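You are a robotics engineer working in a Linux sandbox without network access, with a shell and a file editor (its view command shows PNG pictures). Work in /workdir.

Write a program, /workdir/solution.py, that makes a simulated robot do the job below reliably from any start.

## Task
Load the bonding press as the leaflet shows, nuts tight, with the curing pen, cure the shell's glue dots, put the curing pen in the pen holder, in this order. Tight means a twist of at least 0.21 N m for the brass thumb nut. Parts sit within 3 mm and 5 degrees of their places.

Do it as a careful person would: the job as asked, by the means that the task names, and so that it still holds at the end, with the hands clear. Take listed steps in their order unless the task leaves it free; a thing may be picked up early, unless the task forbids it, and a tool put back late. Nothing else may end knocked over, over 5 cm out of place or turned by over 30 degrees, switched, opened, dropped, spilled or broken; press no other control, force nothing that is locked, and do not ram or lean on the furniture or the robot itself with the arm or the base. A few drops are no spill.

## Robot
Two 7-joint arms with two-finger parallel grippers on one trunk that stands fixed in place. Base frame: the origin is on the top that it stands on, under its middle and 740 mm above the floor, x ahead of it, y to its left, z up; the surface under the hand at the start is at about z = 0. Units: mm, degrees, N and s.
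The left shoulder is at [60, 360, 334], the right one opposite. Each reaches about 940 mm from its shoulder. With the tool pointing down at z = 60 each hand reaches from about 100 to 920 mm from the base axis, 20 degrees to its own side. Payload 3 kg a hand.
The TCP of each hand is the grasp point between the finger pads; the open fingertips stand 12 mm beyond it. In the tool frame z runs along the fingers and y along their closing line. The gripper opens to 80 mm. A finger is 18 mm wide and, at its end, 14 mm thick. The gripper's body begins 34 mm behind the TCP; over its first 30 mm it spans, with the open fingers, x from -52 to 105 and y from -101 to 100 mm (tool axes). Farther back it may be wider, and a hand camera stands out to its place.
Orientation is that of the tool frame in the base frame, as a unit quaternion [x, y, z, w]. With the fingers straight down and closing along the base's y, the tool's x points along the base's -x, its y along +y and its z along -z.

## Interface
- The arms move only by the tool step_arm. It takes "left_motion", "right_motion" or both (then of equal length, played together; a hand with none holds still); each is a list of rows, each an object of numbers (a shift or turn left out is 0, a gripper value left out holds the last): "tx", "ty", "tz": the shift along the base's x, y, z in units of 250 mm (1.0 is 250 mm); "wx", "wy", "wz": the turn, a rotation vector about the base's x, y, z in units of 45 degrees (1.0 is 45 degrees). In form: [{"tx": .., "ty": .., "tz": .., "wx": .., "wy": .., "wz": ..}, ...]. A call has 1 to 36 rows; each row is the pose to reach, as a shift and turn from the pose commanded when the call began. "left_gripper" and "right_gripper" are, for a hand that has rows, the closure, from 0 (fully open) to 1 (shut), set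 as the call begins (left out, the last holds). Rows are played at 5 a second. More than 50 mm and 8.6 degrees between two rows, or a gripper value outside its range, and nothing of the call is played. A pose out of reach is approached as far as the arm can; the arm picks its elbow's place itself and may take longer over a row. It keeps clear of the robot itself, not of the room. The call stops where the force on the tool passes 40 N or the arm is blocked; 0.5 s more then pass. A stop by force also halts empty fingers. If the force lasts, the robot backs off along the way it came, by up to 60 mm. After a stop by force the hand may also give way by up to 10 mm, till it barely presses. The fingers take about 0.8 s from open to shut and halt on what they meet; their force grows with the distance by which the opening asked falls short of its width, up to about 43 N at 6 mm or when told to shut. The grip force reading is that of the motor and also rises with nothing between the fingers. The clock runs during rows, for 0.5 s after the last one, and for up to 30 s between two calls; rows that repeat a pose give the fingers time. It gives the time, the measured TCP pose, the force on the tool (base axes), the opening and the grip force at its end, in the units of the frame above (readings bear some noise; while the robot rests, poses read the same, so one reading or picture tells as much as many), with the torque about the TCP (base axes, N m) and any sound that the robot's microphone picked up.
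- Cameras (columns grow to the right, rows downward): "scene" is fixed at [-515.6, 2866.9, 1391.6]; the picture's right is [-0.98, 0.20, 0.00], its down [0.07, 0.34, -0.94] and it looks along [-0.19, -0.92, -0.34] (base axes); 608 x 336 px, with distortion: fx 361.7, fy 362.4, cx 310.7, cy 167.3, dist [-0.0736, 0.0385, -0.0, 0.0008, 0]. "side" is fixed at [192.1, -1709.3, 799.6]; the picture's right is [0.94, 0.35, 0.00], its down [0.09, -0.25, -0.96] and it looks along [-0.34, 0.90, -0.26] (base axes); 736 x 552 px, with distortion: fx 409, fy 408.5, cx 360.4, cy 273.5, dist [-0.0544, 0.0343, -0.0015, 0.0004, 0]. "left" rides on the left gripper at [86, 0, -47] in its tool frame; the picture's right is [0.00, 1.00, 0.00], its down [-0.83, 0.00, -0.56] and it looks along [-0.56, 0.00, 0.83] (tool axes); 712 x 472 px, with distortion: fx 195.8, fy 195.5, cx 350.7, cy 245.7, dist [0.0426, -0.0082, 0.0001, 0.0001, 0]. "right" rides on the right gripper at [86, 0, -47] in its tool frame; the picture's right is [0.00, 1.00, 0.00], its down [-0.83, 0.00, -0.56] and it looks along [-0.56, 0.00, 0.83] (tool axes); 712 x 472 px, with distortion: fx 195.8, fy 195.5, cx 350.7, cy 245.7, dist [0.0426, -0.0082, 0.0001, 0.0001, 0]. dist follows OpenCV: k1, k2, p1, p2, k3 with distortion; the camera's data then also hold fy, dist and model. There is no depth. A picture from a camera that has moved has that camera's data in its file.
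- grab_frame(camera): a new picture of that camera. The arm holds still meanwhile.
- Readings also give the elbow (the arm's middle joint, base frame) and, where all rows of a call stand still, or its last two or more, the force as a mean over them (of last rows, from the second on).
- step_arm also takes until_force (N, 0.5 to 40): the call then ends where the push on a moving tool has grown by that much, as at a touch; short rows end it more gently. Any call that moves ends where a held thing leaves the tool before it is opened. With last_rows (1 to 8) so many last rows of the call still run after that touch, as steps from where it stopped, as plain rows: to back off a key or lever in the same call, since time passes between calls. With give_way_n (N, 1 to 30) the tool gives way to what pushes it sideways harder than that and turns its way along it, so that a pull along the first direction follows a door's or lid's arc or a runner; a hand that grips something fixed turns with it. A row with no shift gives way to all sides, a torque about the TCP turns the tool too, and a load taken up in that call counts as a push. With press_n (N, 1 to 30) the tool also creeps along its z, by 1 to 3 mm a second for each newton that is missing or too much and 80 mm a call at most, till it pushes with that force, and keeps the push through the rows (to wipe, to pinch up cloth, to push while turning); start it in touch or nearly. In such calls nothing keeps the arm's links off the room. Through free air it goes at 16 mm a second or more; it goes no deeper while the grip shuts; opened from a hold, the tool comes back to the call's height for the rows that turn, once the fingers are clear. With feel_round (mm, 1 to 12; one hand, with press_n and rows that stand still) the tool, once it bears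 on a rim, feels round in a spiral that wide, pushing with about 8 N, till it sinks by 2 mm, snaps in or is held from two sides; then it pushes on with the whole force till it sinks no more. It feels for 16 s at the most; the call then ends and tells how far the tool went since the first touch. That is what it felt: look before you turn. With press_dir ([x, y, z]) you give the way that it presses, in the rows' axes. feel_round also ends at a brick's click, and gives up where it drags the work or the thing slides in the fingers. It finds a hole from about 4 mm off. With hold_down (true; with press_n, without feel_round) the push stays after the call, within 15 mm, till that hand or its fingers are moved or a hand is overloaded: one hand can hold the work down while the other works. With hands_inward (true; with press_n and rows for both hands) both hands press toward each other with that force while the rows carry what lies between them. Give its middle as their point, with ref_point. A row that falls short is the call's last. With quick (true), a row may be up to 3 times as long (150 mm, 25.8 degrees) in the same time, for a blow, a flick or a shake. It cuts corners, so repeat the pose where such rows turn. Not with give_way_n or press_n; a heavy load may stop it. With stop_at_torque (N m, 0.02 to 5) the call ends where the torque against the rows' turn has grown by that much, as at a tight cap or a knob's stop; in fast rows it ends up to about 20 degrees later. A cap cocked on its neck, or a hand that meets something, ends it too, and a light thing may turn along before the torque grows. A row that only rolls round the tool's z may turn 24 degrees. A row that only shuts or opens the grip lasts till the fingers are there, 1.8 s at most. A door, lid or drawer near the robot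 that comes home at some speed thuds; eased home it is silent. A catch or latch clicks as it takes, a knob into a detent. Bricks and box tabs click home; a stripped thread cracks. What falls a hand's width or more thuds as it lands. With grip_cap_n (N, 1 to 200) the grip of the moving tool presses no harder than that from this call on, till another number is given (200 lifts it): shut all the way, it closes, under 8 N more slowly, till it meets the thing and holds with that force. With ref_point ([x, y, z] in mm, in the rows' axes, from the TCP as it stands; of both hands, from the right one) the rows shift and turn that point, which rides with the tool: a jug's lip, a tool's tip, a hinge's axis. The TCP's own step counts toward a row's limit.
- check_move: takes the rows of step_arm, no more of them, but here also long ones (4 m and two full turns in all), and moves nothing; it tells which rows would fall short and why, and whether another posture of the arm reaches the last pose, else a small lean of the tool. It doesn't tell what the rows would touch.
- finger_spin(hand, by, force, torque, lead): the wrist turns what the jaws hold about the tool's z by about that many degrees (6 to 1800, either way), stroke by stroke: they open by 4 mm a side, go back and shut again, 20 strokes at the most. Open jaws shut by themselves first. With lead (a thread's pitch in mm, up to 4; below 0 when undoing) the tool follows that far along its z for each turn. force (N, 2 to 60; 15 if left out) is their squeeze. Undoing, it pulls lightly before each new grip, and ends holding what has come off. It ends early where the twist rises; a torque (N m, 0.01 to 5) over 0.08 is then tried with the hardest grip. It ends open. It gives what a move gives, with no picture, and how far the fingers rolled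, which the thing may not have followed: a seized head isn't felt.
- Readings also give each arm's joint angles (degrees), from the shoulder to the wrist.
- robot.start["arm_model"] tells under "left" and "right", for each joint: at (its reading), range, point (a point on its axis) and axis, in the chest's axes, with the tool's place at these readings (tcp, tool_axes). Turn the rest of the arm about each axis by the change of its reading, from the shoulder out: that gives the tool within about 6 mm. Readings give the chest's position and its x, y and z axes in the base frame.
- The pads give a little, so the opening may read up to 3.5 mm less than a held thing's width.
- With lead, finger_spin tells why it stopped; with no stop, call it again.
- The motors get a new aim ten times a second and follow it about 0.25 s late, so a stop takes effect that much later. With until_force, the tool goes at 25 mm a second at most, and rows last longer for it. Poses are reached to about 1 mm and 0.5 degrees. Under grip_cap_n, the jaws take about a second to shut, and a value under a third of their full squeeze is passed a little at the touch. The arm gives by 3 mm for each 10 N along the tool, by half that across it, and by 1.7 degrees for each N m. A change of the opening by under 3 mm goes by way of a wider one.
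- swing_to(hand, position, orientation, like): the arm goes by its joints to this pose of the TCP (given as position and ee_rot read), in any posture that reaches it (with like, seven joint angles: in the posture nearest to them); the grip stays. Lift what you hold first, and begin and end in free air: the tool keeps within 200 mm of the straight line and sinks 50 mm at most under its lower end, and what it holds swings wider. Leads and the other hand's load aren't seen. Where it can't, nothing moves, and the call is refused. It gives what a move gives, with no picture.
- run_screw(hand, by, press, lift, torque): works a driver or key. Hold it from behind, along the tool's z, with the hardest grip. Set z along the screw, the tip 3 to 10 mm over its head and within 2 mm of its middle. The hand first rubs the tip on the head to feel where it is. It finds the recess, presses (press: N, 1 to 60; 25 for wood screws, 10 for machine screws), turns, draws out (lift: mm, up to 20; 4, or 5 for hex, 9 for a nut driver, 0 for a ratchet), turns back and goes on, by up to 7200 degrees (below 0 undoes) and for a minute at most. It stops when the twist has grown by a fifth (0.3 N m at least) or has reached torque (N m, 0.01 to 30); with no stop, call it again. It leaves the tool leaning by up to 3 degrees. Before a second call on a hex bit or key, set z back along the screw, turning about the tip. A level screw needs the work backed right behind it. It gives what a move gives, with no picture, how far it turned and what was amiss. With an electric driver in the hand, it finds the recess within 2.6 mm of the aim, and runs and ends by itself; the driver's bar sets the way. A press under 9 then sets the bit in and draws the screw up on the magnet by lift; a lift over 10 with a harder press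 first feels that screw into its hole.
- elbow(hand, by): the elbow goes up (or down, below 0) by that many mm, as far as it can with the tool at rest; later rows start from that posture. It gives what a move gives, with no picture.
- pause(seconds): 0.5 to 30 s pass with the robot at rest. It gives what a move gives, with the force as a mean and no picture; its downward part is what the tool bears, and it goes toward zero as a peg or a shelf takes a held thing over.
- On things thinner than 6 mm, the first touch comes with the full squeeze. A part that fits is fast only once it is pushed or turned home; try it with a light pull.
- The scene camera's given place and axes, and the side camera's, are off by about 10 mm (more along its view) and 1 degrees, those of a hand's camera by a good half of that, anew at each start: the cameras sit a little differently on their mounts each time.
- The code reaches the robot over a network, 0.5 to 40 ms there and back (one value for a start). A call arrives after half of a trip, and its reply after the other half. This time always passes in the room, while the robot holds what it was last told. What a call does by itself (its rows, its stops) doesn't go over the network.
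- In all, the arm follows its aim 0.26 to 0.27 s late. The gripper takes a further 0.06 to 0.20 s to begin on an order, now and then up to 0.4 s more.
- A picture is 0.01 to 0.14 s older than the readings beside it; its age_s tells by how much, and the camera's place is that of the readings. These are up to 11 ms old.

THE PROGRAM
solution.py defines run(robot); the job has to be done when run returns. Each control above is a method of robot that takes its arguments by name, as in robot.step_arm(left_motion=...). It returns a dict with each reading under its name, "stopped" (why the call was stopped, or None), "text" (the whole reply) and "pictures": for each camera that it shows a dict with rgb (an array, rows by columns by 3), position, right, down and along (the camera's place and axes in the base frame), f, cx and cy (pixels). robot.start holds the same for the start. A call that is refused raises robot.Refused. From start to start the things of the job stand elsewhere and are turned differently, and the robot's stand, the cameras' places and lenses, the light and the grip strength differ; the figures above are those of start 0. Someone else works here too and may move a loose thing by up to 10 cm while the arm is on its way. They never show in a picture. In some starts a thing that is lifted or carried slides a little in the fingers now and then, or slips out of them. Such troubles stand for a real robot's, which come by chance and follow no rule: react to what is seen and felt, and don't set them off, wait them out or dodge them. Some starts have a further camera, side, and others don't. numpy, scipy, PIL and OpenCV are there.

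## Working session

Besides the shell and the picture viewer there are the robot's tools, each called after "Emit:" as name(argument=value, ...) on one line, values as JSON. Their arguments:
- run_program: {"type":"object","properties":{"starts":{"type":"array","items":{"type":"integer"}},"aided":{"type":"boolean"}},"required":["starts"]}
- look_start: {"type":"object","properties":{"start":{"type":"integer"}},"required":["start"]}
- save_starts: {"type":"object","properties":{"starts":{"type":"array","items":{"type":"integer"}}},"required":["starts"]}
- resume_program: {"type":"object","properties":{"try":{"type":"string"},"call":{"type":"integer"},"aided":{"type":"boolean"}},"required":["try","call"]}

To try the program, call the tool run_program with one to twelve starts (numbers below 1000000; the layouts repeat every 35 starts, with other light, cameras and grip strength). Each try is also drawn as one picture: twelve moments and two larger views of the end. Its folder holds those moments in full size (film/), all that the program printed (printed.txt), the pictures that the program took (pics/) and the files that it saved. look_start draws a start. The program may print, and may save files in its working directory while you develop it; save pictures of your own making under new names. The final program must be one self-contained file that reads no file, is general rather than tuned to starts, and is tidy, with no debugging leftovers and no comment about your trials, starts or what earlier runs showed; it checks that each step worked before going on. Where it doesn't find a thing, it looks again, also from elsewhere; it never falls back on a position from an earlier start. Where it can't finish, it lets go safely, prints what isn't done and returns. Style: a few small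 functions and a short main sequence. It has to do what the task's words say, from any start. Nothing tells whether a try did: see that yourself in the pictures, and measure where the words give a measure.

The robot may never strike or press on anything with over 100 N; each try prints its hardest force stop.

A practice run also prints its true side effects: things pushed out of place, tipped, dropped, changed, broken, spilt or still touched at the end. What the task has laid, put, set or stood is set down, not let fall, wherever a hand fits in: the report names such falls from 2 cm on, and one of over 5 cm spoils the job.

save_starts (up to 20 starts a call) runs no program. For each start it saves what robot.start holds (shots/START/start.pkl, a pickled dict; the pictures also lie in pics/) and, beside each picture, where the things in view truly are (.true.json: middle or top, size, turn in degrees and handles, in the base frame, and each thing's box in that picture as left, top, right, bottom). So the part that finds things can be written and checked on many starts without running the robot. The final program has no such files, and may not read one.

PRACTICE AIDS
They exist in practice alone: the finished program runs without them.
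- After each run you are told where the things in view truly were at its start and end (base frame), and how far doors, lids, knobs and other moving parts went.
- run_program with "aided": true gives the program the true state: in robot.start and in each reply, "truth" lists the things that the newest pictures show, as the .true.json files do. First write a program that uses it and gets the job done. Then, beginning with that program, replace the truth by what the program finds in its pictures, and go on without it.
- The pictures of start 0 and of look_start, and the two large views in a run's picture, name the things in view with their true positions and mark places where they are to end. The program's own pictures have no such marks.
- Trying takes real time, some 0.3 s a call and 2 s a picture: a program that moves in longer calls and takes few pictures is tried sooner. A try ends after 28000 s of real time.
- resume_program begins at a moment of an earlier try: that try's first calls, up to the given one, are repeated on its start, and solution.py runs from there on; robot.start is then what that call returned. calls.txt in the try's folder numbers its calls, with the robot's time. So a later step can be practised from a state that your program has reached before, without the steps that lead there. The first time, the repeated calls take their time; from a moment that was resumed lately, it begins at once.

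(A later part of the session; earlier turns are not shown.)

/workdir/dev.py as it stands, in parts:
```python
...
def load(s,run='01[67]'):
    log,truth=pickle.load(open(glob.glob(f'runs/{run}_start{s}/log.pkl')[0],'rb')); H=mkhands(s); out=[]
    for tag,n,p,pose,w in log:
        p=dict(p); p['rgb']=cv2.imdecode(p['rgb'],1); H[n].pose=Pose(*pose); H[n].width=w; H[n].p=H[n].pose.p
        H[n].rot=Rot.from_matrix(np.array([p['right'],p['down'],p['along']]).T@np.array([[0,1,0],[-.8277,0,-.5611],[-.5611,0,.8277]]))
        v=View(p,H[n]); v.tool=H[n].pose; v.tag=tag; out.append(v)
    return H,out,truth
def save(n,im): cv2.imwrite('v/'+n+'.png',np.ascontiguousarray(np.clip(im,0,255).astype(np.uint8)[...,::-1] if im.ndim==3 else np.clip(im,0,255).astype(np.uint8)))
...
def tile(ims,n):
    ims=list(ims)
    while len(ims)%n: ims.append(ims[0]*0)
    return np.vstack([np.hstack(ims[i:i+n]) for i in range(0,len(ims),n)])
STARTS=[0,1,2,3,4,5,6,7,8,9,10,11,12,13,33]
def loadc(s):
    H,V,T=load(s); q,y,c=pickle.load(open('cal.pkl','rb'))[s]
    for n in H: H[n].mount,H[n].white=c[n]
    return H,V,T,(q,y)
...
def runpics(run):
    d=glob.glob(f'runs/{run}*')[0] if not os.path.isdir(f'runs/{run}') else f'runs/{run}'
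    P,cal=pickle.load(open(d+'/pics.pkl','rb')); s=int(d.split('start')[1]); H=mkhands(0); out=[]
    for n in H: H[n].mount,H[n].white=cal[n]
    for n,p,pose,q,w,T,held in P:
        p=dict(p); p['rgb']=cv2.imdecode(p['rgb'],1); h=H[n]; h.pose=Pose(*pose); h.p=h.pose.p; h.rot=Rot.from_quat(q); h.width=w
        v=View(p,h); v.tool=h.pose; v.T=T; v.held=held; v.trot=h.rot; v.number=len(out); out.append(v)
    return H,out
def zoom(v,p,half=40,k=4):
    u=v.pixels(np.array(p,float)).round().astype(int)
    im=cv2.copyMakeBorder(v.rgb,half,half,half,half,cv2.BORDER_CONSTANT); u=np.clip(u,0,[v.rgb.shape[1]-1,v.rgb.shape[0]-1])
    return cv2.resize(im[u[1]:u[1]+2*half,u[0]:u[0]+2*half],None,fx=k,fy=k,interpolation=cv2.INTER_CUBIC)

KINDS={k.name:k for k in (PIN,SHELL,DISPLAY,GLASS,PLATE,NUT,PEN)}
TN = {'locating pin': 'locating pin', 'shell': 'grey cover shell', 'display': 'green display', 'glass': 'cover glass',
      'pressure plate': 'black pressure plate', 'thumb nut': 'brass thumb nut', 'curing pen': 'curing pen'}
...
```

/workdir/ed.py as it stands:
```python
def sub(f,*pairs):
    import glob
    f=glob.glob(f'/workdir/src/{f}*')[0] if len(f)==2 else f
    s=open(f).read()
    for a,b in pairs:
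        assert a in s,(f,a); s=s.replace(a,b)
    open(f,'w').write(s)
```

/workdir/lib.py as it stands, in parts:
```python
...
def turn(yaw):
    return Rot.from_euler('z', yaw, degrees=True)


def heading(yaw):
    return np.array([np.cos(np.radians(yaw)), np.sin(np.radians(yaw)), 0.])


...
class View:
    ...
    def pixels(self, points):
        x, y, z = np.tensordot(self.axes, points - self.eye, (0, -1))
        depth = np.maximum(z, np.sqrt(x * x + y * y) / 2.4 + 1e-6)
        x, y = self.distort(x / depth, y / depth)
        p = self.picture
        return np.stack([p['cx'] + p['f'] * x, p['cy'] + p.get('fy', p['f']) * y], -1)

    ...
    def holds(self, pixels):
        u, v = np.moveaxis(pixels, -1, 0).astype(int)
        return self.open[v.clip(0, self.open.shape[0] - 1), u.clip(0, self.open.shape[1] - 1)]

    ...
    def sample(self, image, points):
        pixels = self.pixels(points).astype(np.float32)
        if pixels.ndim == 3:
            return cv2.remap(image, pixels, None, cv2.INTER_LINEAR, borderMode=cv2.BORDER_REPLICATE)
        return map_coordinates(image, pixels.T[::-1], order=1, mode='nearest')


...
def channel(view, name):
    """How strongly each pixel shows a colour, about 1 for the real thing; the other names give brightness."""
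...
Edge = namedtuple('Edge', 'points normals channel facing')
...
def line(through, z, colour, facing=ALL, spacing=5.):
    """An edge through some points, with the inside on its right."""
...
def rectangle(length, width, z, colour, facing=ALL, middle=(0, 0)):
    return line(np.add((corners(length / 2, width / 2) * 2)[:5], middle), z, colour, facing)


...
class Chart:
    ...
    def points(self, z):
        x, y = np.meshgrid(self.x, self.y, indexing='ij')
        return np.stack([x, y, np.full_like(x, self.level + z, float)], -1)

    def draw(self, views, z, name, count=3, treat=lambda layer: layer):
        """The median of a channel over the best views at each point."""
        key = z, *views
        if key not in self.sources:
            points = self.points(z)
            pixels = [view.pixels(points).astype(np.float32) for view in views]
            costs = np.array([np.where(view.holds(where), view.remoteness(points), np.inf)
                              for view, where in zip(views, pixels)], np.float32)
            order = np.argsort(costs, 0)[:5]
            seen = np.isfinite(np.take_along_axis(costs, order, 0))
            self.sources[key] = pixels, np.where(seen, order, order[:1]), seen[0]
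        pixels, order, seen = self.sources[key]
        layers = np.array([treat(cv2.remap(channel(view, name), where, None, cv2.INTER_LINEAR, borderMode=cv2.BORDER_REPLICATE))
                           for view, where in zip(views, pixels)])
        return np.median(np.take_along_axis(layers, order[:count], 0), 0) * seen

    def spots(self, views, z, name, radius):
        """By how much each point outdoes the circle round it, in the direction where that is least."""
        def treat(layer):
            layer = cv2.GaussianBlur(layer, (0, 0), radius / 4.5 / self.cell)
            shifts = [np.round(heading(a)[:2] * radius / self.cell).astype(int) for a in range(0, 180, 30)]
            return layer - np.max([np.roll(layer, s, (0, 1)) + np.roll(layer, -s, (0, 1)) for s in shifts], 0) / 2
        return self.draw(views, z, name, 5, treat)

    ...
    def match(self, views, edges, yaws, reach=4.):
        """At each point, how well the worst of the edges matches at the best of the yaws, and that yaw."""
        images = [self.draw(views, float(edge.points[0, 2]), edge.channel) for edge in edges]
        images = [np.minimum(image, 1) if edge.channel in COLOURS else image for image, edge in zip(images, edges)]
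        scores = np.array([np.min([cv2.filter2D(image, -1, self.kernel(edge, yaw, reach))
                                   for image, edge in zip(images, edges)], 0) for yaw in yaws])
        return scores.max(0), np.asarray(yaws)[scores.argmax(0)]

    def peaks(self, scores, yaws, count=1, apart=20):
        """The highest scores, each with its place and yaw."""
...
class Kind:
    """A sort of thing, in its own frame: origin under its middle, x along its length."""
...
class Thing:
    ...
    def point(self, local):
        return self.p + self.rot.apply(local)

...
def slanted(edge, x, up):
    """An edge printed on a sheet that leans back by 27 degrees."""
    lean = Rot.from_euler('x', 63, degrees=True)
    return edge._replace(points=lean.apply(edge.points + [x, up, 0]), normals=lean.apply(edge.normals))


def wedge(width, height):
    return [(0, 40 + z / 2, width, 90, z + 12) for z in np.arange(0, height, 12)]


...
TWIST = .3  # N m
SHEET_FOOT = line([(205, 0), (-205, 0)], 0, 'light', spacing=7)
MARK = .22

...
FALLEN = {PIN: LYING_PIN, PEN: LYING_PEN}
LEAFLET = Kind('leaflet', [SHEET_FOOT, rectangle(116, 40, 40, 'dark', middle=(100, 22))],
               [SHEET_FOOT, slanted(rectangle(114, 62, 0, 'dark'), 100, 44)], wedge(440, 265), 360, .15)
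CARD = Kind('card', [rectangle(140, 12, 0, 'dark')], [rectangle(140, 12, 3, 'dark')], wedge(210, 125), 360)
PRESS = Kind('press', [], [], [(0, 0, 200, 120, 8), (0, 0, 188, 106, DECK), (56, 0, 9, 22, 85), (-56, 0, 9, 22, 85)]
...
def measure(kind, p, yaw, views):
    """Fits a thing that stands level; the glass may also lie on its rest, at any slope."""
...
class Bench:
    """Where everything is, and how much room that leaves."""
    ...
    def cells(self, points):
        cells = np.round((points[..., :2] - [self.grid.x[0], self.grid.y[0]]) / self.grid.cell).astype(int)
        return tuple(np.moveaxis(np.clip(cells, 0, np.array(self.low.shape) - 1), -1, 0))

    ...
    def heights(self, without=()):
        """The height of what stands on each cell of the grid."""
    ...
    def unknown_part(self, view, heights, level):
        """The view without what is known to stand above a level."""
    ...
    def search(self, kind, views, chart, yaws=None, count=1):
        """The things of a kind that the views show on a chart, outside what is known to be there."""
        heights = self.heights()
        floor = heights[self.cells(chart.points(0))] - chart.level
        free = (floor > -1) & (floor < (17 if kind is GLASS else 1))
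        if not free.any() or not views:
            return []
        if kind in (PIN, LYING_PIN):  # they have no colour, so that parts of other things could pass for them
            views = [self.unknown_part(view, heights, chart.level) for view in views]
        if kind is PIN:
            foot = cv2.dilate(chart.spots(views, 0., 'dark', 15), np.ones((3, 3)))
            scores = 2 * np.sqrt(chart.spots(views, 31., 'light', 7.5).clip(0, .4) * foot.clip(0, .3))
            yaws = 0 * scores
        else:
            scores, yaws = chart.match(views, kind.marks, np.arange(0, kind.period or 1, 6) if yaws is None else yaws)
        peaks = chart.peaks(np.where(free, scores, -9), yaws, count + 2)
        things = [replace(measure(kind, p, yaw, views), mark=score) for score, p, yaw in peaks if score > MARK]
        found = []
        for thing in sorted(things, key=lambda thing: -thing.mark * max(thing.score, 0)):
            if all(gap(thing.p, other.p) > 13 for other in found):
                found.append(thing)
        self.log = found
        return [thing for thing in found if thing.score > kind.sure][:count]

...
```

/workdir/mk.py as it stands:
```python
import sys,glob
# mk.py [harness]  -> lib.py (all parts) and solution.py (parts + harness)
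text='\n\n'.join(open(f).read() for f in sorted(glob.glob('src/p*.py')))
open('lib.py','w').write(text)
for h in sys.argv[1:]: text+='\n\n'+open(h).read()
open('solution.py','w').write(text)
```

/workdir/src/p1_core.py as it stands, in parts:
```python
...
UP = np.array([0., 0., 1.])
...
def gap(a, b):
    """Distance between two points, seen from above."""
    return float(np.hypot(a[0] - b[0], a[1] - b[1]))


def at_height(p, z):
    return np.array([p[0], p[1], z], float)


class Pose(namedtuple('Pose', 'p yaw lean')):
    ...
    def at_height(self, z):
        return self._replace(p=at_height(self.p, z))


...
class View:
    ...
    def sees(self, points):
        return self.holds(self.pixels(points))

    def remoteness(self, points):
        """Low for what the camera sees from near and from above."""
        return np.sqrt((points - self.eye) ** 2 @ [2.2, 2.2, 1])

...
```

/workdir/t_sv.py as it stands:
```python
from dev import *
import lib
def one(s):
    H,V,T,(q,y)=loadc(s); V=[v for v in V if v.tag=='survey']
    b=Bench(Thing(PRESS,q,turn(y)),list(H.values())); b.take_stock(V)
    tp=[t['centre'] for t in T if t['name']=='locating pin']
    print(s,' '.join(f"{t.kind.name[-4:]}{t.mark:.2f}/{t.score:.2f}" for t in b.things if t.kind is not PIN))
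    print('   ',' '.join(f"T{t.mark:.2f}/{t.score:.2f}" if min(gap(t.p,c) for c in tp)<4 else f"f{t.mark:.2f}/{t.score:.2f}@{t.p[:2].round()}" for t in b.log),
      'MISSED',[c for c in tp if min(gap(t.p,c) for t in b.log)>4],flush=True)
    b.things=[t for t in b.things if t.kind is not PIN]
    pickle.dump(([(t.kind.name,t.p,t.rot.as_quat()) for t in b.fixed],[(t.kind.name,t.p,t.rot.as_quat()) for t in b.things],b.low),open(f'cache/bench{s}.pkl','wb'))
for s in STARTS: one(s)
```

```bash
cd /workdir && sleep 100; cat t_sv.out | tail -14; python - <<'E'
from dev import *
rows=[]
def row(V,p):
    p=np.array(p,float); vs=sorted([v for v in V if v.sees(p+15*UP)],key=lambda v:v.remoteness(p))[:6]
    ims=[zoom(v,p+15*UP,20,4) for v in vs]; ims+= [ims[0]*0]*(6-len(ims))
    for im,v in zip(ims,vs): cv2.putText(im,f'{v.hand.name[0]} {gap(v.eye,p):.0f}',(2,12),0,.4,(255,0,0))
    rows.extend(ims)
H,V=runpics('024'); V=V[:14]
row(V,(130,212,0)); row(V,(214.7,-27.3,0))
for s,ps in ((0,[None,(721,249,0)]),(3,[None]),(2,[(631,-235,0)])):
    H,V,T,_=loadc(s); V=[v for v in V if v.tag=='survey']
    tp=[t['centre'] for t in T if t['name']=='locating pin']; print(s,tp)
    for p in ps: row(V,p or at_height(min(tp,key=lambda c:c[0]),0))
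save('a',tile(rows,6))
E
```

```text
6  pen0.00/0.76 late0.58/0.47 hell0.80/0.74 play0.73/0.55  nut0.80/0.76  nut0.76/0.67 lass0.51/0.47
    T0.69/0.97 T0.69/0.92 T0.69/0.88 T0.51/0.73 f0.22/0.68@[215.  22.] f0.26/0.00@[339.  88.] MISSED []
7  pen0.00/0.76 late0.55/0.52 hell0.80/0.73 play0.65/0.49  nut0.80/0.76  nut0.72/0.78 lass0.54/0.49
    T0.69/0.97 T0.69/0.96 T0.69/0.88 T0.47/0.87 f0.33/0.79@[ 610. -259.] f0.25/0.75@[ 673. -262.] MISSED []
8  pen0.00/0.78 late0.65/0.47 hell0.55/0.66 play0.77/0.70  nut0.76/0.80  nut0.70/0.77 lass0.60/0.55
    T0.69/0.98 T0.69/0.98 T0.69/0.76 T0.51/0.54 MISSED []
9  pen0.00/0.75 late0.53/0.43 hell0.57/0.62 play0.71/0.60  nut0.75/0.75  nut0.79/0.68 lass0.59/0.52
    T0.69/0.98 T0.69/0.97 T0.69/0.90 T0.49/0.62 f0.23/0.92@[227. -50.] f0.27/0.61@[217.  99.] MISSED []
10  pen0.00/0.73 late0.52/0.41 hell0.67/0.70 play0.72/0.52  nut0.77/0.74  nut0.67/0.74 lass0.44/0.39
    T0.69/0.98 T0.69/0.94 T0.69/0.90 T0.66/0.83 f0.28/0.88@[52. 22.] f0.27/0.00@[ 643. -166.] MISSED []
11  pen0.00/0.81 late0.48/0.55 hell0.73/0.74 play0.72/0.57  nut0.77/0.78  nut0.79/0.74 lass0.56/0.49
    T0.69/0.98 T0.69/0.93 T0.59/0.81 T0.47/0.65 MISSED []
13  pen0.00/0.73 late0.53/0.44 hell0.58/0.54 play0.62/0.41  nut0.74/0.66  nut0.75/0.59 lass0.50/0.37
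    T0.56/0.75 T0.55/0.76 T0.44/0.89 f0.34/0.89@[ 733. -249.] f0.34/0.85@[ 620. -253.] f0.28/0.82@[ 674. -251.] MISSED [[135.0, 207.0, 16.0]]
0 [[364.0, 172.0, 16.0], [388.0, 208.0, 16.0], [145.0, 115.0, 16.0], [316.0, 431.0, 16.0]]
3 [[310.0, 283.0, 16.0], [485.0, 72.0, 16.0], [96.0, -218.0, 16.0], [516.0, -96.0, 16.0]]
2 [[346.0, 423.0, 16.0], [458.0, -27.0, 16.0], [448.0, -94.0, 16.0], [130.0, 212.0, 16.0]]
```

View /workdir/v/a.png

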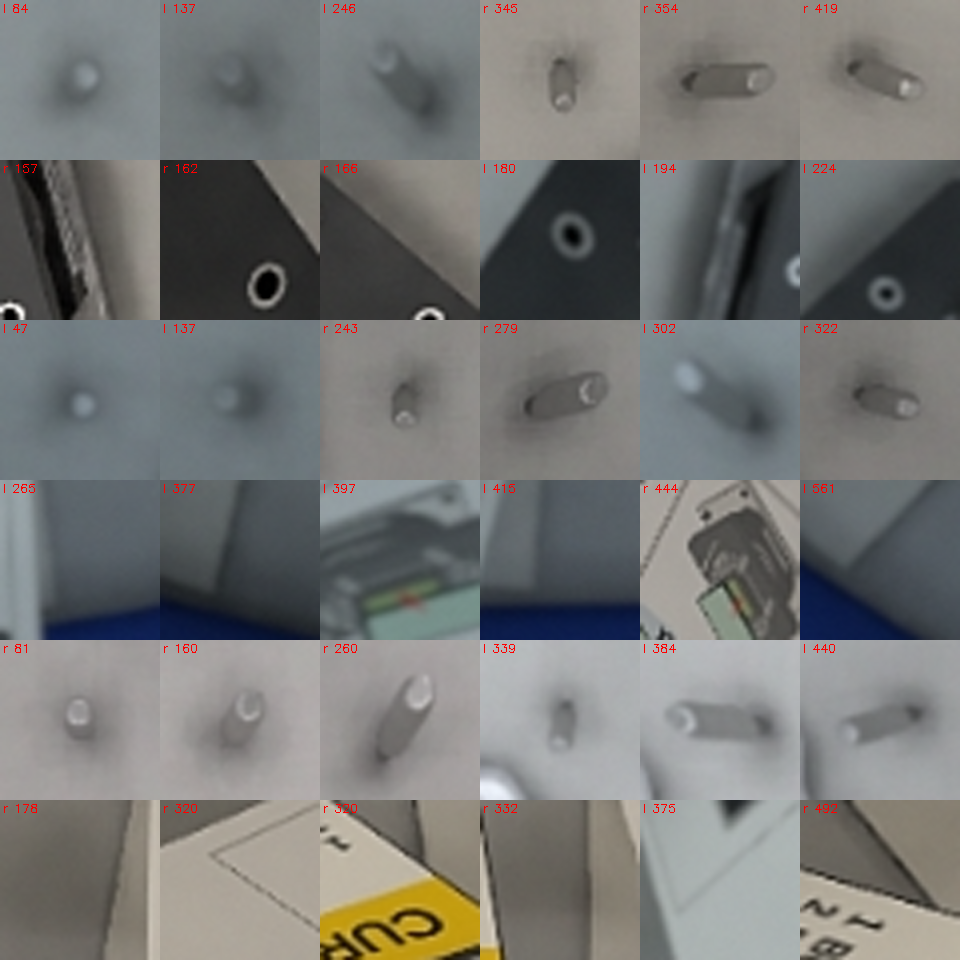

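```bash
cd /workdir && tail -3 t_sv.out; python - <<'E'
from ed import sub
sub('p1',("""        view = copy(self)
        view.rgb, view.open, view.maps = np.where(mask[..., None], self.hand.white, self.rgb), self.open & ~mask, {}
        return view
""","""        \"\"\"The view with a part of it painted over in the colours round that part.\"\"\"
        view, kept = copy(self), np.float32(~mask)
        paint = cv2.blur(self.rgb * kept[..., None], (25, 25)) / (cv2.blur(kept, (25, 25))[..., None] + 1e-6)
        view.rgb, view.open, view.maps = np.where(mask[..., None], paint, self.rgb), self.open & ~mask, {}
        return view
"""))
sub('p2',("""        else:
            view.maps[name] = (rgb @ np.float32([1, 1, 1]) / 3 - 1) * {'light': 2, 'dark': -2, 'shine': 6}[name]
""","""        elif name == 'shine':  # the same in the shade as in the light
            view.maps[name] = 5 * np.log(np.maximum(rgb @ np.float32([1, 1, 1]) / 3, .4))
        else:
            view.maps[name] = (rgb @ np.float32([1, 1, 1]) / 3 - 1) * {'light': 2, 'dark': -2}[name]
"""),
("""            self.sources[key] = pixels, np.where(seen, order, order[:1]), seen[0]
""","""            self.sources[key] = pixels, np.where(seen, order, order[:1]), seen[0]
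"""))
E
python mk.py h_log.py
cat > t_pin4.py <<'E'
from dev import *
import lib
K={k.name:k for k in vars(lib).values() if isinstance(k,Kind)}
def bench(s):
    H,V,T,(q,y)=loadc(s); fx,th,low=pickle.load(open(f'cache/bench{s}.pkl','rb'))
    mk=lambda L:[Thing(K[n],p,Rot.from_quat(q)) for n,p,q in L]
    F=mk(fx); b=Bench(F[0],list(H.values())); b.fixed=F; b.low=low; b.things=mk(th)
    return b,V,T
if __name__=='__main__':
  # cache per-view layers round the true pins and strong false spots
  for s in STARTS:
    t0=time.time()
    b,V,T=bench(s); V=[v for v in V if v.tag=='survey']
    hs=b.heights(); V=[b.unknown_part(v,hs,0) for v in V]; c=b.top
    free=hs[b.cells(c.points(0))]<1
    tp=[t['centre'] for t in T if t['name']=='locating pin']
    def layers(z,sign,radius):
        pts=c.points(z); px=[v.pixels(pts).astype(np.float32) for v in V]
        costs=np.array([np.where(v.holds(w),v.remoteness(pts),np.inf) for v,w in zip(V,px)],np.float32)
        order=np.argsort(costs,0)[:7]; L=[]
        for v,w in zip(V,px):
            l=sign*cv2.remap(channel(v,'shine'),w,None,cv2.INTER_LINEAR,borderMode=cv2.BORDER_REPLICATE)
            l=cv2.GaussianBlur(l,(0,0),radius/4.5/c.cell)
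            sh=[np.round(heading(a)[:2]*radius/c.cell).astype(int) for a in range(0,180,30)]
            L.append(l-np.max([np.roll(l,s,(0,1))+np.roll(l,-s,(0,1)) for s in sh],0)/2)
        L=np.take_along_axis(np.array(L),order,0); C=np.take_along_axis(costs,order,0)
        return np.where(np.isfinite(C),L,np.nan).astype(np.float16)
    pickle.dump((layers(31.,1,7.5),layers(0.,-1,15),layers(2.,-1,9),free,tp,c.x,c.y),open(f'cache/lay{s}.pkl','wb')); print(s,time.time()-t0,flush=True)
E
python -u t_pin4.py
```

```text
    T0.56/0.75 T0.55/0.76 T0.44/0.89 f0.34/0.89@[ 733. -249.] f0.34/0.85@[ 620. -253.] f0.28/0.82@[ 674. -251.] MISSED [[135.0, 207.0, 16.0]]
33  pen0.00/0.71 late0.53/0.37 hell0.74/0.66 play0.67/0.57  nut0.78/0.65  nut0.77/0.50 lass0.58/0.54
    T0.69/0.95 T0.69/0.86 T0.69/0.82 T0.69/0.72 f0.55/0.70@[577. 172.] f0.50/0.69@[568. 223.] MISSED []
0 4.9185264110565186
1 4.294955015182495
2 4.360023736953735
3 4.9965479373931885
4 4.47726845741272
5 4.7793121337890625
6 4.621333837509155
7 4.085416793823242
8 3.746941566467285
9 4.432100534439087
10 4.222141742706299
11 3.579204797744751
13 3.455171585083008
33 3.830770492553711
```

```bash
cd /workdir && cat > t_pin5.py <<'E'
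from dev import *
import warnings; warnings.simplefilter('ignore')
D={s:pickle.load(open(f'cache/lay{s}.pkl','rb')) for s in STARTS}
def agg(L,n,mode,need):
    L=L[:n].astype(np.float32); k=np.isfinite(L).sum(0)
    if mode=='mean': r=np.nansum(np.clip(L,-.5,.8),0)/np.maximum(k,need)
    elif mode=='med0':
        L=L.copy(); L[:need]=np.nan_to_num(L[:need]); L=np.where(np.isfinite(L),L,L[:1]); r=np.median(L,0)
    else: r=np.median(np.nan_to_num(L),0)
    return r
def ev(f,name,show=False):
    out=[]
    for s,(top,foot,foot2,free,tp,x,y) in D.items():
        sc=np.where(free,f(top,foot,foot2),0); X,Y=np.meshgrid(x,y,indexing='ij'); t=[]; m=np.ones_like(free)
        for c in tp:
            d=np.hypot(X-c[0],Y-c[1]); t.append(sc[d<5].max()); m&=d>20
        i=np.unravel_index((sc*m).argmax(),sc.shape); out.append((min(t),sc[i]))
        if show: print(s,np.array(t),f'{sc[i]:.2f}',X[i].round(),Y[i].round())
    o=np.array(out); print(name,'minT',np.sort(o[:,0])[:4],'maxF',np.sort(o[:,1])[-4:],'ratio',np.sort(o[:,0]/o[:,1])[:3],flush=True)
dil=lambda a:cv2.dilate(a,np.ones((3,3)))
if __name__=='__main__':
  for n in (5,7):
    for mode,need in (('mean',4),('mean',5),('med0',4),('med',0)):
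        ev(lambda t,f,g:np.sqrt(agg(t,n,mode,need).clip(0,1)*dil(agg(f,n,mode,need)).clip(0,.8)),f'{n} {mode}{need} foot15')
        ev(lambda t,f,g:np.sqrt(agg(t,n,mode,need).clip(0,1)*dil(agg(g,n,mode,need)).clip(0,.8)),f'{n} {mode}{need} foot9 ')
E
python -u t_pin5.py
```

```text
5 mean4 foot15 minT [0.29 0.33 0.36 0.47] maxF [0.17 0.19 0.28 0.49] ratio [1.05 1.16 2.34]
5 mean4 foot9  minT [0.25 0.27 0.29 0.31] maxF [0.15 0.16 0.22 0.33] ratio [1.22 1.65 1.68]
5 mean5 foot15 minT [0.29 0.33 0.36 0.41] maxF [0.15 0.17 0.28 0.49] ratio [0.93 1.05 2.61]
5 mean5 foot9  minT [0.2  0.27 0.29 0.31] maxF [0.14 0.14 0.22 0.33] ratio [1.22 1.34 1.48]
5 med04 foot15 minT [0.35 0.36 0.4  0.52] maxF [0.12 0.14 0.3  0.71] ratio [1.18 1.23 3.56]
5 med04 foot9  minT [0.34 0.35 0.39 0.48] maxF [0.14 0.17 0.27 0.44] ratio [1.3  1.9  2.76]
5 med0 foot15 minT [0.35 0.36 0.4  0.5 ] maxF [0.1  0.14 0.3  0.71] ratio [0.71 1.18 3.96]
5 med0 foot9  minT [0.34 0.35 0.38 0.39] maxF [0.1  0.12 0.27 0.44] ratio [1.13 1.3  4.  ]
7 mean4 foot15 minT [0.3  0.33 0.34 0.49] maxF [0.17 0.18 0.2  0.53] ratio [1.09 1.51 2.49]
7 mean4 foot9  minT [0.27 0.3  0.3  0.32] maxF [0.14 0.15 0.18 0.31] ratio [1.54 1.78 2.1 ]
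7 mean5 foot15 minT [0.3  0.33 0.34 0.44] maxF [0.15 0.16 0.2  0.53] ratio [0.87 1.51 2.79]
7 mean5 foot9  minT [0.27 0.28 0.3  0.3 ] maxF [0.12 0.13 0.18 0.31] ratio [1.42 1.54 2.34]
7 med04 foot15 minT [0.38 0.4  0.46 0.52] maxF [0.37 0.43 0.76 0.8 ] ratio [0.6  1.12 1.16]
7 med04 foot9  minT [0.38 0.4  0.45 0.52] maxF [0.35 0.37 0.58 0.71] ratio [0.77 1.17 1.17]
7 med0 foot15 minT [0.   0.   0.3  0.34] maxF [0.07 0.08 0.26 0.6 ] ratio [0.   0.   1.19]
7 med0 foot9  minT [0.   0.   0.19 0.23] maxF [0.06 0.07 0.18 0.43] ratio [0.   0.   1.67]
```

```bash
cd /workdir && python - <<'E'
from t_pin5 import *
ev(lambda t,f,g:np.sqrt(agg(t,5,'med0',4).clip(0,1)*dil(agg(f,5,'med0',4)).clip(0,.8)),'',True)
ev(lambda t,f,g:np.sqrt(agg(t,5,'med0',4).clip(0,1)*dil(agg(g,5,'med0',4)).clip(0,.8)),'',True)
E
```

```text
0 [0.89 0.89 0.61 0.89] 0.07 407.0 -270.0
1 [0.83 0.89 0.89 0.8 ] 0.08 161.0 -246.0
2 [0.89 0.88 0.89 0.36] 0.09 501.0 -190.0
3 [0.89 0.89 0.35 0.89] 0.30 585.0 72.0
4 [0.89 0.89 0.89 0.89] 0.11 165.0 -110.0
5 [0.89 0.89 0.89 0.85] 0.10 323.0 318.0
6 [0.84 0.89 0.89 0.89] 0.08 247.0 -132.0
7 [0.89 0.79 0.89 0.89] 0.10 357.0 204.0
8 [0.89 0.67 0.89 0.89] 0.14 479.0 164.0
9 [0.89 0.89 0.89 0.52] 0.12 119.0 -228.0
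10 [0.89 0.89 0.89 0.89] 0.09 329.0 194.0
11 [0.89 0.81 0.89 0.58] 0.09 373.0 -134.0
13 [0.79 0.4  0.7  0.89] 0.11 487.0 -30.0
33 [0.89 0.89 0.89 0.87] 0.71 577.0 172.0
 minT [0.35 0.36 0.4  0.52] maxF [0.12 0.14 0.3  0.71] ratio [1.18 1.23 3.56]
0 [0.89 0.89 0.61 0.78] 0.09 407.0 -270.0
1 [0.72 0.82 0.8  0.76] 0.08 175.0 -238.0
2 [0.85 0.88 0.89 0.34] 0.10 429.0 76.0
3 [0.8  0.88 0.35 0.89] 0.27 567.0 50.0
4 [0.88 0.86 0.8  0.83] 0.14 175.0 -78.0
5 [0.89 0.82 0.89 0.85] 0.12 323.0 318.0
6 [0.86 0.83 0.89 0.83] 0.07 245.0 -342.0
7 [0.87 0.48 0.84 0.87] 0.17 289.0 120.0
8 [0.84 0.64 0.82 0.89] 0.12 479.0 164.0
9 [0.88 0.89 0.89 0.52] 0.11 125.0 -208.0
10 [0.84 0.89 0.88 0.89] 0.11 329.0 194.0
11 [0.89 0.81 0.87 0.57] 0.11 351.0 -148.0
13 [0.73 0.39 0.64 0.6 ] 0.10 487.0 -30.0
33 [0.89 0.89 0.84 0.87] 0.44 575.0 176.0
 minT [0.34 0.35 0.39 0.48] maxF [0.14 0.17 0.27 0.44] ratio [1.3  1.9  2.76]
```

```bash
cd /workdir && python - <<'E'
from t_pin4 import *
for s in STARTS:
    b,V,T=bench(s); t=[t for t in T if t['name']=='leaflet']
    L=[x for x in b.fixed if x.kind is LEAFLET]; C=[x for x in b.fixed if x.kind is CARD]
    print(s,[(x.point([0,95,0]).round()[:2],round(x.yaw,1)) for x in L],[(x['centre'],x['yaw']) for x in t],[(x.p.round()[:2],round(x.yaw)) for x in C])
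ims=[]
for s in (3,33):
    b,V,T=bench(s); V=[v for v in V if v.tag=='survey']; hs=b.heights()
    v=min(V,key=lambda v:v.remoteness(np.array([580,150,0.])) if v.sees(np.array([580,150,0.])) else 1e9)
    ims+=[v.rgb,b.unknown_part(v,hs,0).rgb]
save('a',tile(ims,2))
E
```

```text
0 [(array([638.,  29.]), np.float64(-96.1))] [([637.0, 29.0, 133.0], -96.0)] [(array([ 536., -285.]), -90)]
1 [(array([644.,  54.]), np.float64(-83.4))] [([642.0, 55.0, 133.0], -83.0)] [(array([ 535., -284.]), -90)]
2 [(array([620.,  -7.]), np.float64(-86.8))] [([619.0, -6.0, 133.0], -87.0)] [(array([ 536., -385.]), -90)]
3 [(array([ 648., -255.]), np.float64(-90.5))] [([648.0, -25.0, 133.0], -90.0)] [(array([ 536., -385.]), -90)]
4 [(array([535.,  34.]), np.float64(-96.1))] [([536.0, 36.0, 133.0], -96.0)] [(array([ 435., -285.]), -90)]
5 [(array([636.,  70.]), np.float64(-98.0))] [([635.0, 72.0, 133.0], -98.0)] [(array([ 535., -285.]), -90)]
6 [(array([634.,  45.]), np.float64(-98.8))] [([632.0, 48.0, 133.0], -99.0)] [(array([ 536., -285.]), -90)]
7 [(array([624., -32.]), np.float64(-92.4))] [([624.0, -31.0, 133.0], -93.0)] [(array([ 536., -385.]), -90)]
8 [(array([611.,  94.]), np.float64(-90.2))] [([610.0, 97.0, 133.0], -90.0)] [(array([ 536., -234.]), -90)]
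9 [(array([630.,  57.]), np.float64(-96.0))] [([628.0, 59.0, 133.0], -96.0)] [(array([ 536., -285.]), -90)]
10 [(array([613.,  68.]), np.float64(-86.4))] [([611.0, 70.0, 133.0], -87.0)] [(array([ 536., -285.]), -90)]
11 [(array([603.,  -3.]), np.float64(-89.7))] [([603.0, -2.0, 133.0], -90.0)] [(array([ 486., -335.]), -90)]
13 [(array([638., -24.]), np.float64(-88.1))] [([637.0, -23.0, 133.0], -88.0)] [(array([ 536., -384.]), -90)]
33 [(array([600., 496.]), np.float64(-80.2))] [([631.0, 310.0, 133.0], -80.0)] [(array([536., -85.]), -90)]
```

View /workdir/v/a.png

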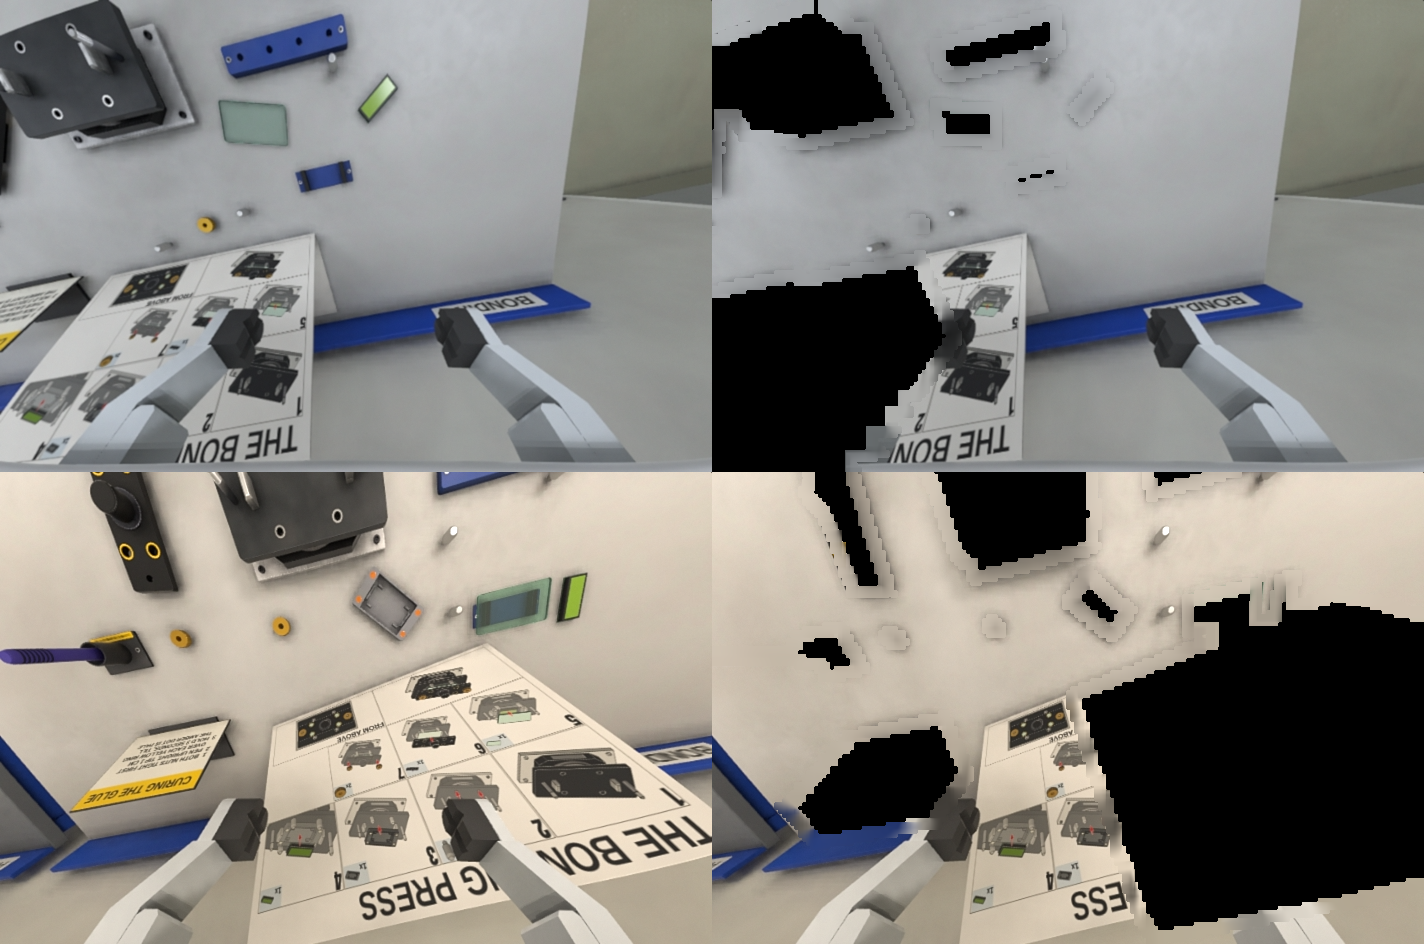

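```bash
cd /workdir && python - <<'E'
from t_pin4 import *
import lib
ims=[]
for s in (3,33,0,8):
    b,V,T=bench(s); V=[v for v in V if v.tag=='survey']; t=[t for t in T if t['name']=='leaflet'][0]
    p=np.array(t['centre'])*[1,1,0]-turn(t['yaw']).apply([0,94,0]); L=Thing(LEAFLET,p,turn(t['yaw']))
    x,u=np.meshgrid(np.arange(-240,240,1.),np.arange(300,-20,-1.)); e=slanted(Edge(np.stack([x,u,0*x],-1).reshape(-1,3),np.zeros((x.size,3)),0,0),0,0)
    pts=L.point(e.points).reshape(*x.shape,3)
    vs=sorted(V,key=lambda v:-v.sees(pts[150:]).mean()*1e4+v.remoteness(p))[:3]
    ims+=[v.sample(v.rgb,pts) for v in vs]
    if s in (3,33):
        sc,yw=b.top.match(V,LEAFLET.marks,np.arange(-117,-62,3))
        for m,q,y in b.top.peaks(sc,yw,5,70):
            r=measure(LEAFLET,q,y,V); print(s,f'{m:.2f} {r.score:.2f}',r.p,r.yaw,gap(r.p,p))
save('a',tile(ims,3))
E
```

```text
3 0.29 0.20 [ 553.06 -254.48    0.  ] -90.49754324934617 229.48044576015536
3 0.28 0.17 [555.31 163.52   0.  ] -90.28431042819783 188.52604141777672
3 0.27 0.10 [607.06 -30.1    0.  ] -105.46200444582142 53.30852854250802
3 0.18 0.11 [ 557.69 -333.23    0.  ] -88.72060307310988 308.25060650731115
3 0.18 0.10 [ 616.56 -321.23    0.  ] -91.08090460966483 302.76320474991235
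33 0.30 0.18 [506.69 479.56   0.  ] -80.21814632245605 188.56959267509734
33 0.25 0.45 [539.94 291.06   0.  ] -80.13232821148351 3.023986381783984
33 0.21 0.13 [538.94  23.31   0.  ] -88.96937469778297 270.37166579359143
33 0.19 0.12 [632.44   0.68   0.  ] -89.25368512598077 307.7080729325757
33 0.18 0.19 [293.31 387.43   0.  ] -89.46691794712912 262.4350460768518
```

View /workdir/v/a.png

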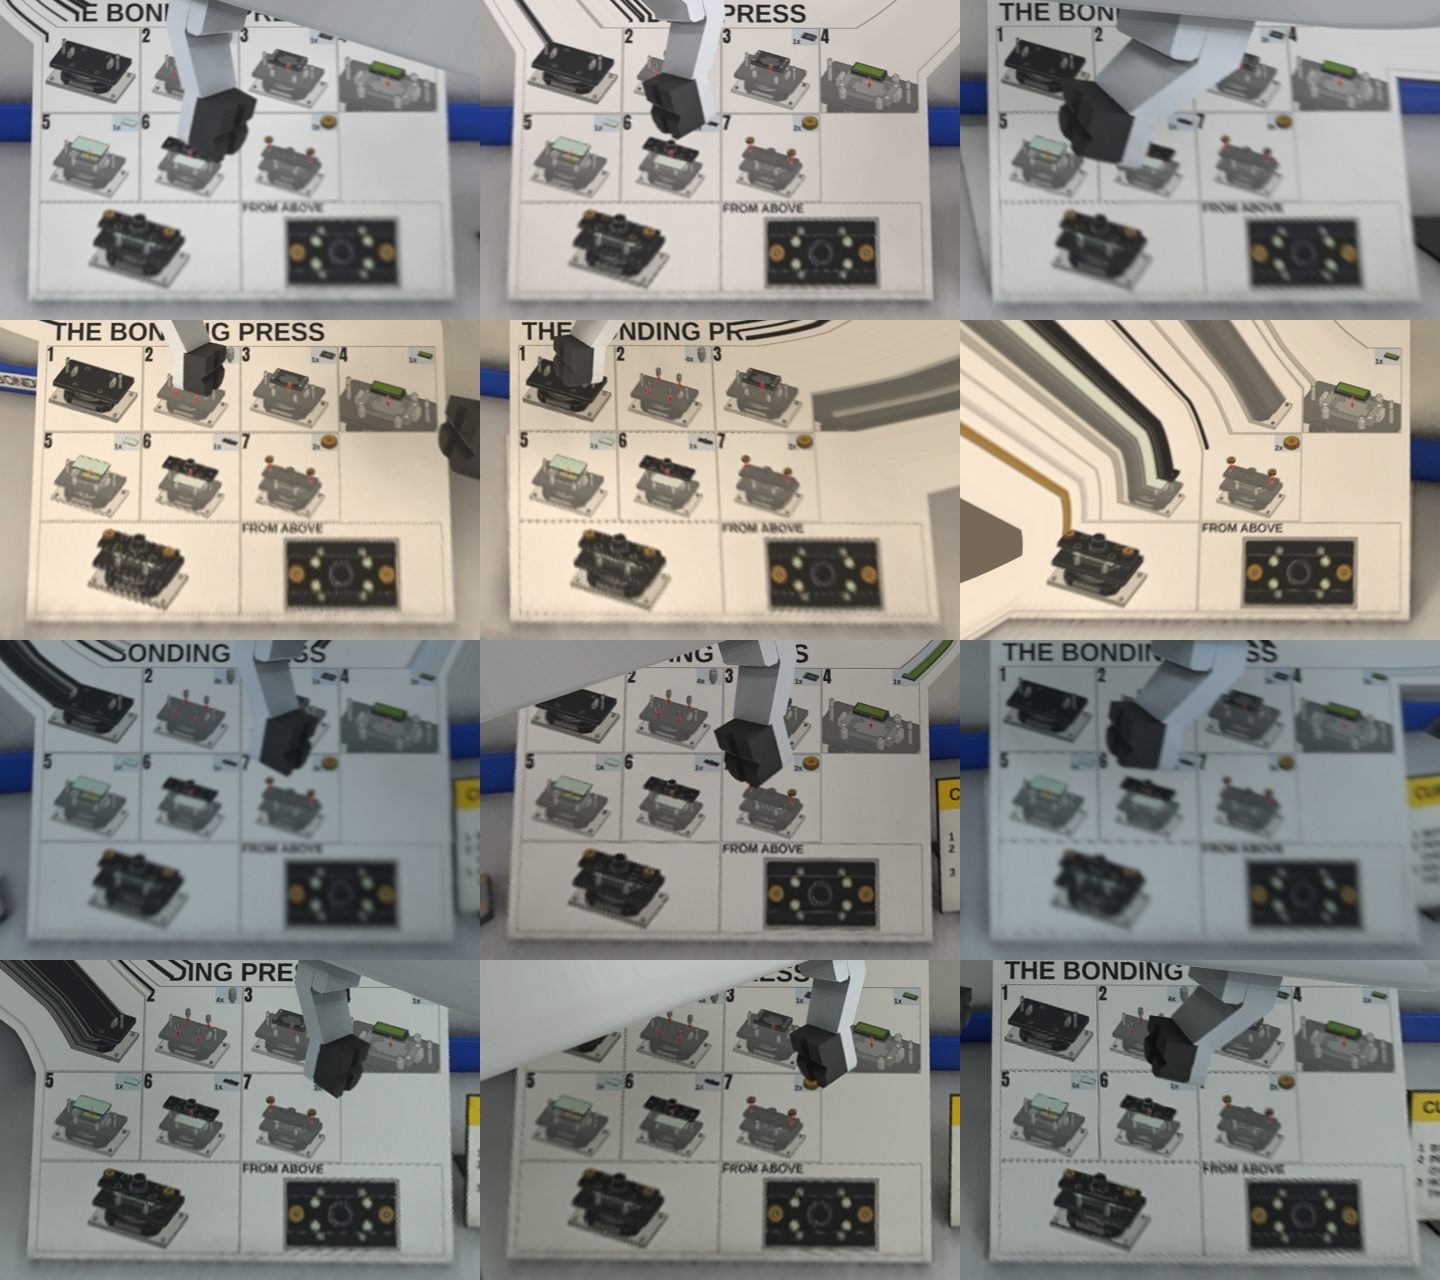

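```bash
cd /workdir && python - <<'E'
from ed import sub
sub('p3',("""LEAFLET = Kind('leaflet', [SHEET_FOOT, rectangle(116, 40, 40, 'dark', middle=(100, 22))],
               [SHEET_FOOT, slanted(rectangle(114, 62, 0, 'dark'), 100, 44)], wedge(440, 265), 360, .15)
""","""LEAFLET = Kind('leaflet', [rectangle(116, 40, 40, 'dark', middle=(100, 22)), rectangle(80, 40, 44, 'dark', middle=(-100, 24))],
               [line([(205, 0), (-205, 0)], 0, 'light', spacing=7), slanted(rectangle(114, 64, 0, 'dark'), 101, 46)],
               wedge(440, 265), 360, .25)
"""),("""SHEET_FOOT = line([(205, 0), (-205, 0)], 0, 'light', spacing=7)
""",""),
("""            foot = cv2.dilate(chart.spots(views, 0., 'dark', 15), np.ones((3, 3)))
            scores = 2 * np.sqrt(chart.spots(views, 31., 'light', 7.5).clip(0, .4) * foot.clip(0, .3))
""","""            foot = cv2.dilate(chart.spots(views, 0., -1, 15), np.ones((3, 3)))
            scores = np.sqrt(chart.spots(views, 31., 1, 7.5).clip(0, 1) * foot.clip(0, .8))
"""))
sub('p2',("""    def draw(self, views, z, name, count=3, treat=lambda layer: layer):
        \"\"\"The median of a channel over the best views at each point.\"\"\"
""","""    def draw(self, views, z, name, count=3, least=1, treat=lambda layer: layer):
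        \"\"\"The median of a channel over the best views at each point; 0 where too few see it.\"\"\"
"""),
("np.where(seen, order, order[:1]), seen[0]","np.where(seen, order, order[:1]), seen.sum(0)"),
("0), 0) * seen\n","0), 0) * (seen >= least)\n"),
("""    def spots(self, views, z, name, radius):
        \"\"\"By how much each point outdoes the circle round it, in the direction where that is least.\"\"\"
        def treat(layer):
            layer = cv2.GaussianBlur(layer, (0, 0), radius / 4.5 / self.cell)
""","""    def spots(self, views, z, sign, radius):
        \"\"\"How much lighter (or darker) each point is than the circle round it, in the direction where that is least.\"\"\"
        def treat(layer):
            layer = cv2.GaussianBlur(sign * layer, (0, 0), radius / 4.5 / self.cell)
"""),
("self.draw(views, z, name, 5, treat)","self.draw(views, z, 'shine', 5, 2, treat)"))
sub('t_sv.py',("print(s,' '","L=b.fixed[4]; print(s,f'leaflet {L.mark:.2f}/{L.score:.2f} off',round(gap(L.point([0,94,0]),[t for t in T if t['name']=='leaflet'][0]['centre'])),' '"))
E
python mk.py h_log.py; (OMP_NUM_THREADS=1 nohup python -u t_sv.py > t_sv.out 2>&1 &)
```

```text
(no output)
```

Emit:
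run_program(starts=[2], aided=true)

```text
start 2: the program ran to its end; ended at 1013 s after 620 calls; force stops 2, the hardest at 40 N; side effects: pressed on back wall with the arm or base; picture: runs/025_start2/film.png
truly, at the start (base frame, mm): locating pin middle [346.0, 423.0, 16.0], turned -41.0 degrees; locating pin middle [458.0, -27.0, 16.0], turned -25.0 degrees; locating pin middle [448.0, -94.0, 16.0], turned 165.0 degrees; grey cover shell middle [419.0, 109.0, 7.0], turned -164.0 degrees; green display middle [372.0, 306.0, 5.0], turned 90.0 degrees; cover glass middle [443.0, 226.0, 16.0], turned -94.0 degrees; black pressure plate middle [458.0, -380.0, 23.0], turned -86.0 degrees; brass thumb nut middle [475.0, -183.0, 7.0], turned -135.0 degrees; brass thumb nut middle [334.0, -330.0, 7.0], turned -105.0 degrees; curing pen middle [390.0, -420.0, 67.0], turned -90.0 degrees; pen holder top [390.0, -420.0, 6.0], turned -90.0 degrees; leaflet middle [619.0, -6.0, 133.0], turned -87.0 degrees
truly, at the end (base frame, mm): locating pin middle [312.0, -86.0, 70.0], turned -11.0 degrees; locating pin middle [312.0, -14.0, 70.0], turned -70.0 degrees; locating pin middle [238.0, -14.0, 70.0], turned -179.0 degrees; locating pin middle [238.0, -86.0, 70.0], turned -138.0 degrees; grey cover shell middle [275.0, -50.0, 71.0], turned 90.0 degrees; green display middle [674.0, 407.0, 5.0], turned 90.0 degrees; cover glass middle [443.0, 226.0, 16.0], turned -94.0 degrees; black pressure plate middle [458.0, -380.0, 23.0], turned -86.0 degrees; brass thumb nut middle [475.0, -183.0, 7.0], turned -135.0 degrees; brass thumb nut middle [334.0, -330.0, 7.0], turned -105.0 degrees; curing pen middle [390.0, -420.0, 67.0], turned -90.0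 degrees; pen holder top [390.0, -420.0, 6.0], turned -90.0 degrees
Trying again: the left hand could not get to [696. 356. 191.]
Trying again: the left hand could not get to [735. 356. 191.]
Trying again: the left hand could not get to [740. 404. 191.]
Trying again: the left hand could not get to [743. 435. 191.]
Trying again: the left hand could not get to [732. 434. 191.]
Trying again: the left hand could not get to [741. 462. 191.]
Trying again: the left hand could not get to [734. 492. 191.]
Trying again: the left hand could not get to [149. 116. 315.]
Stopped, since it kept going wrong. Not done: loading a display, loading a glass, loading a pressure plate, starting the first nut, running it down, starting the second nut, tightening a nut, tightening a nut, tightening a nut, curing the glue dots
```

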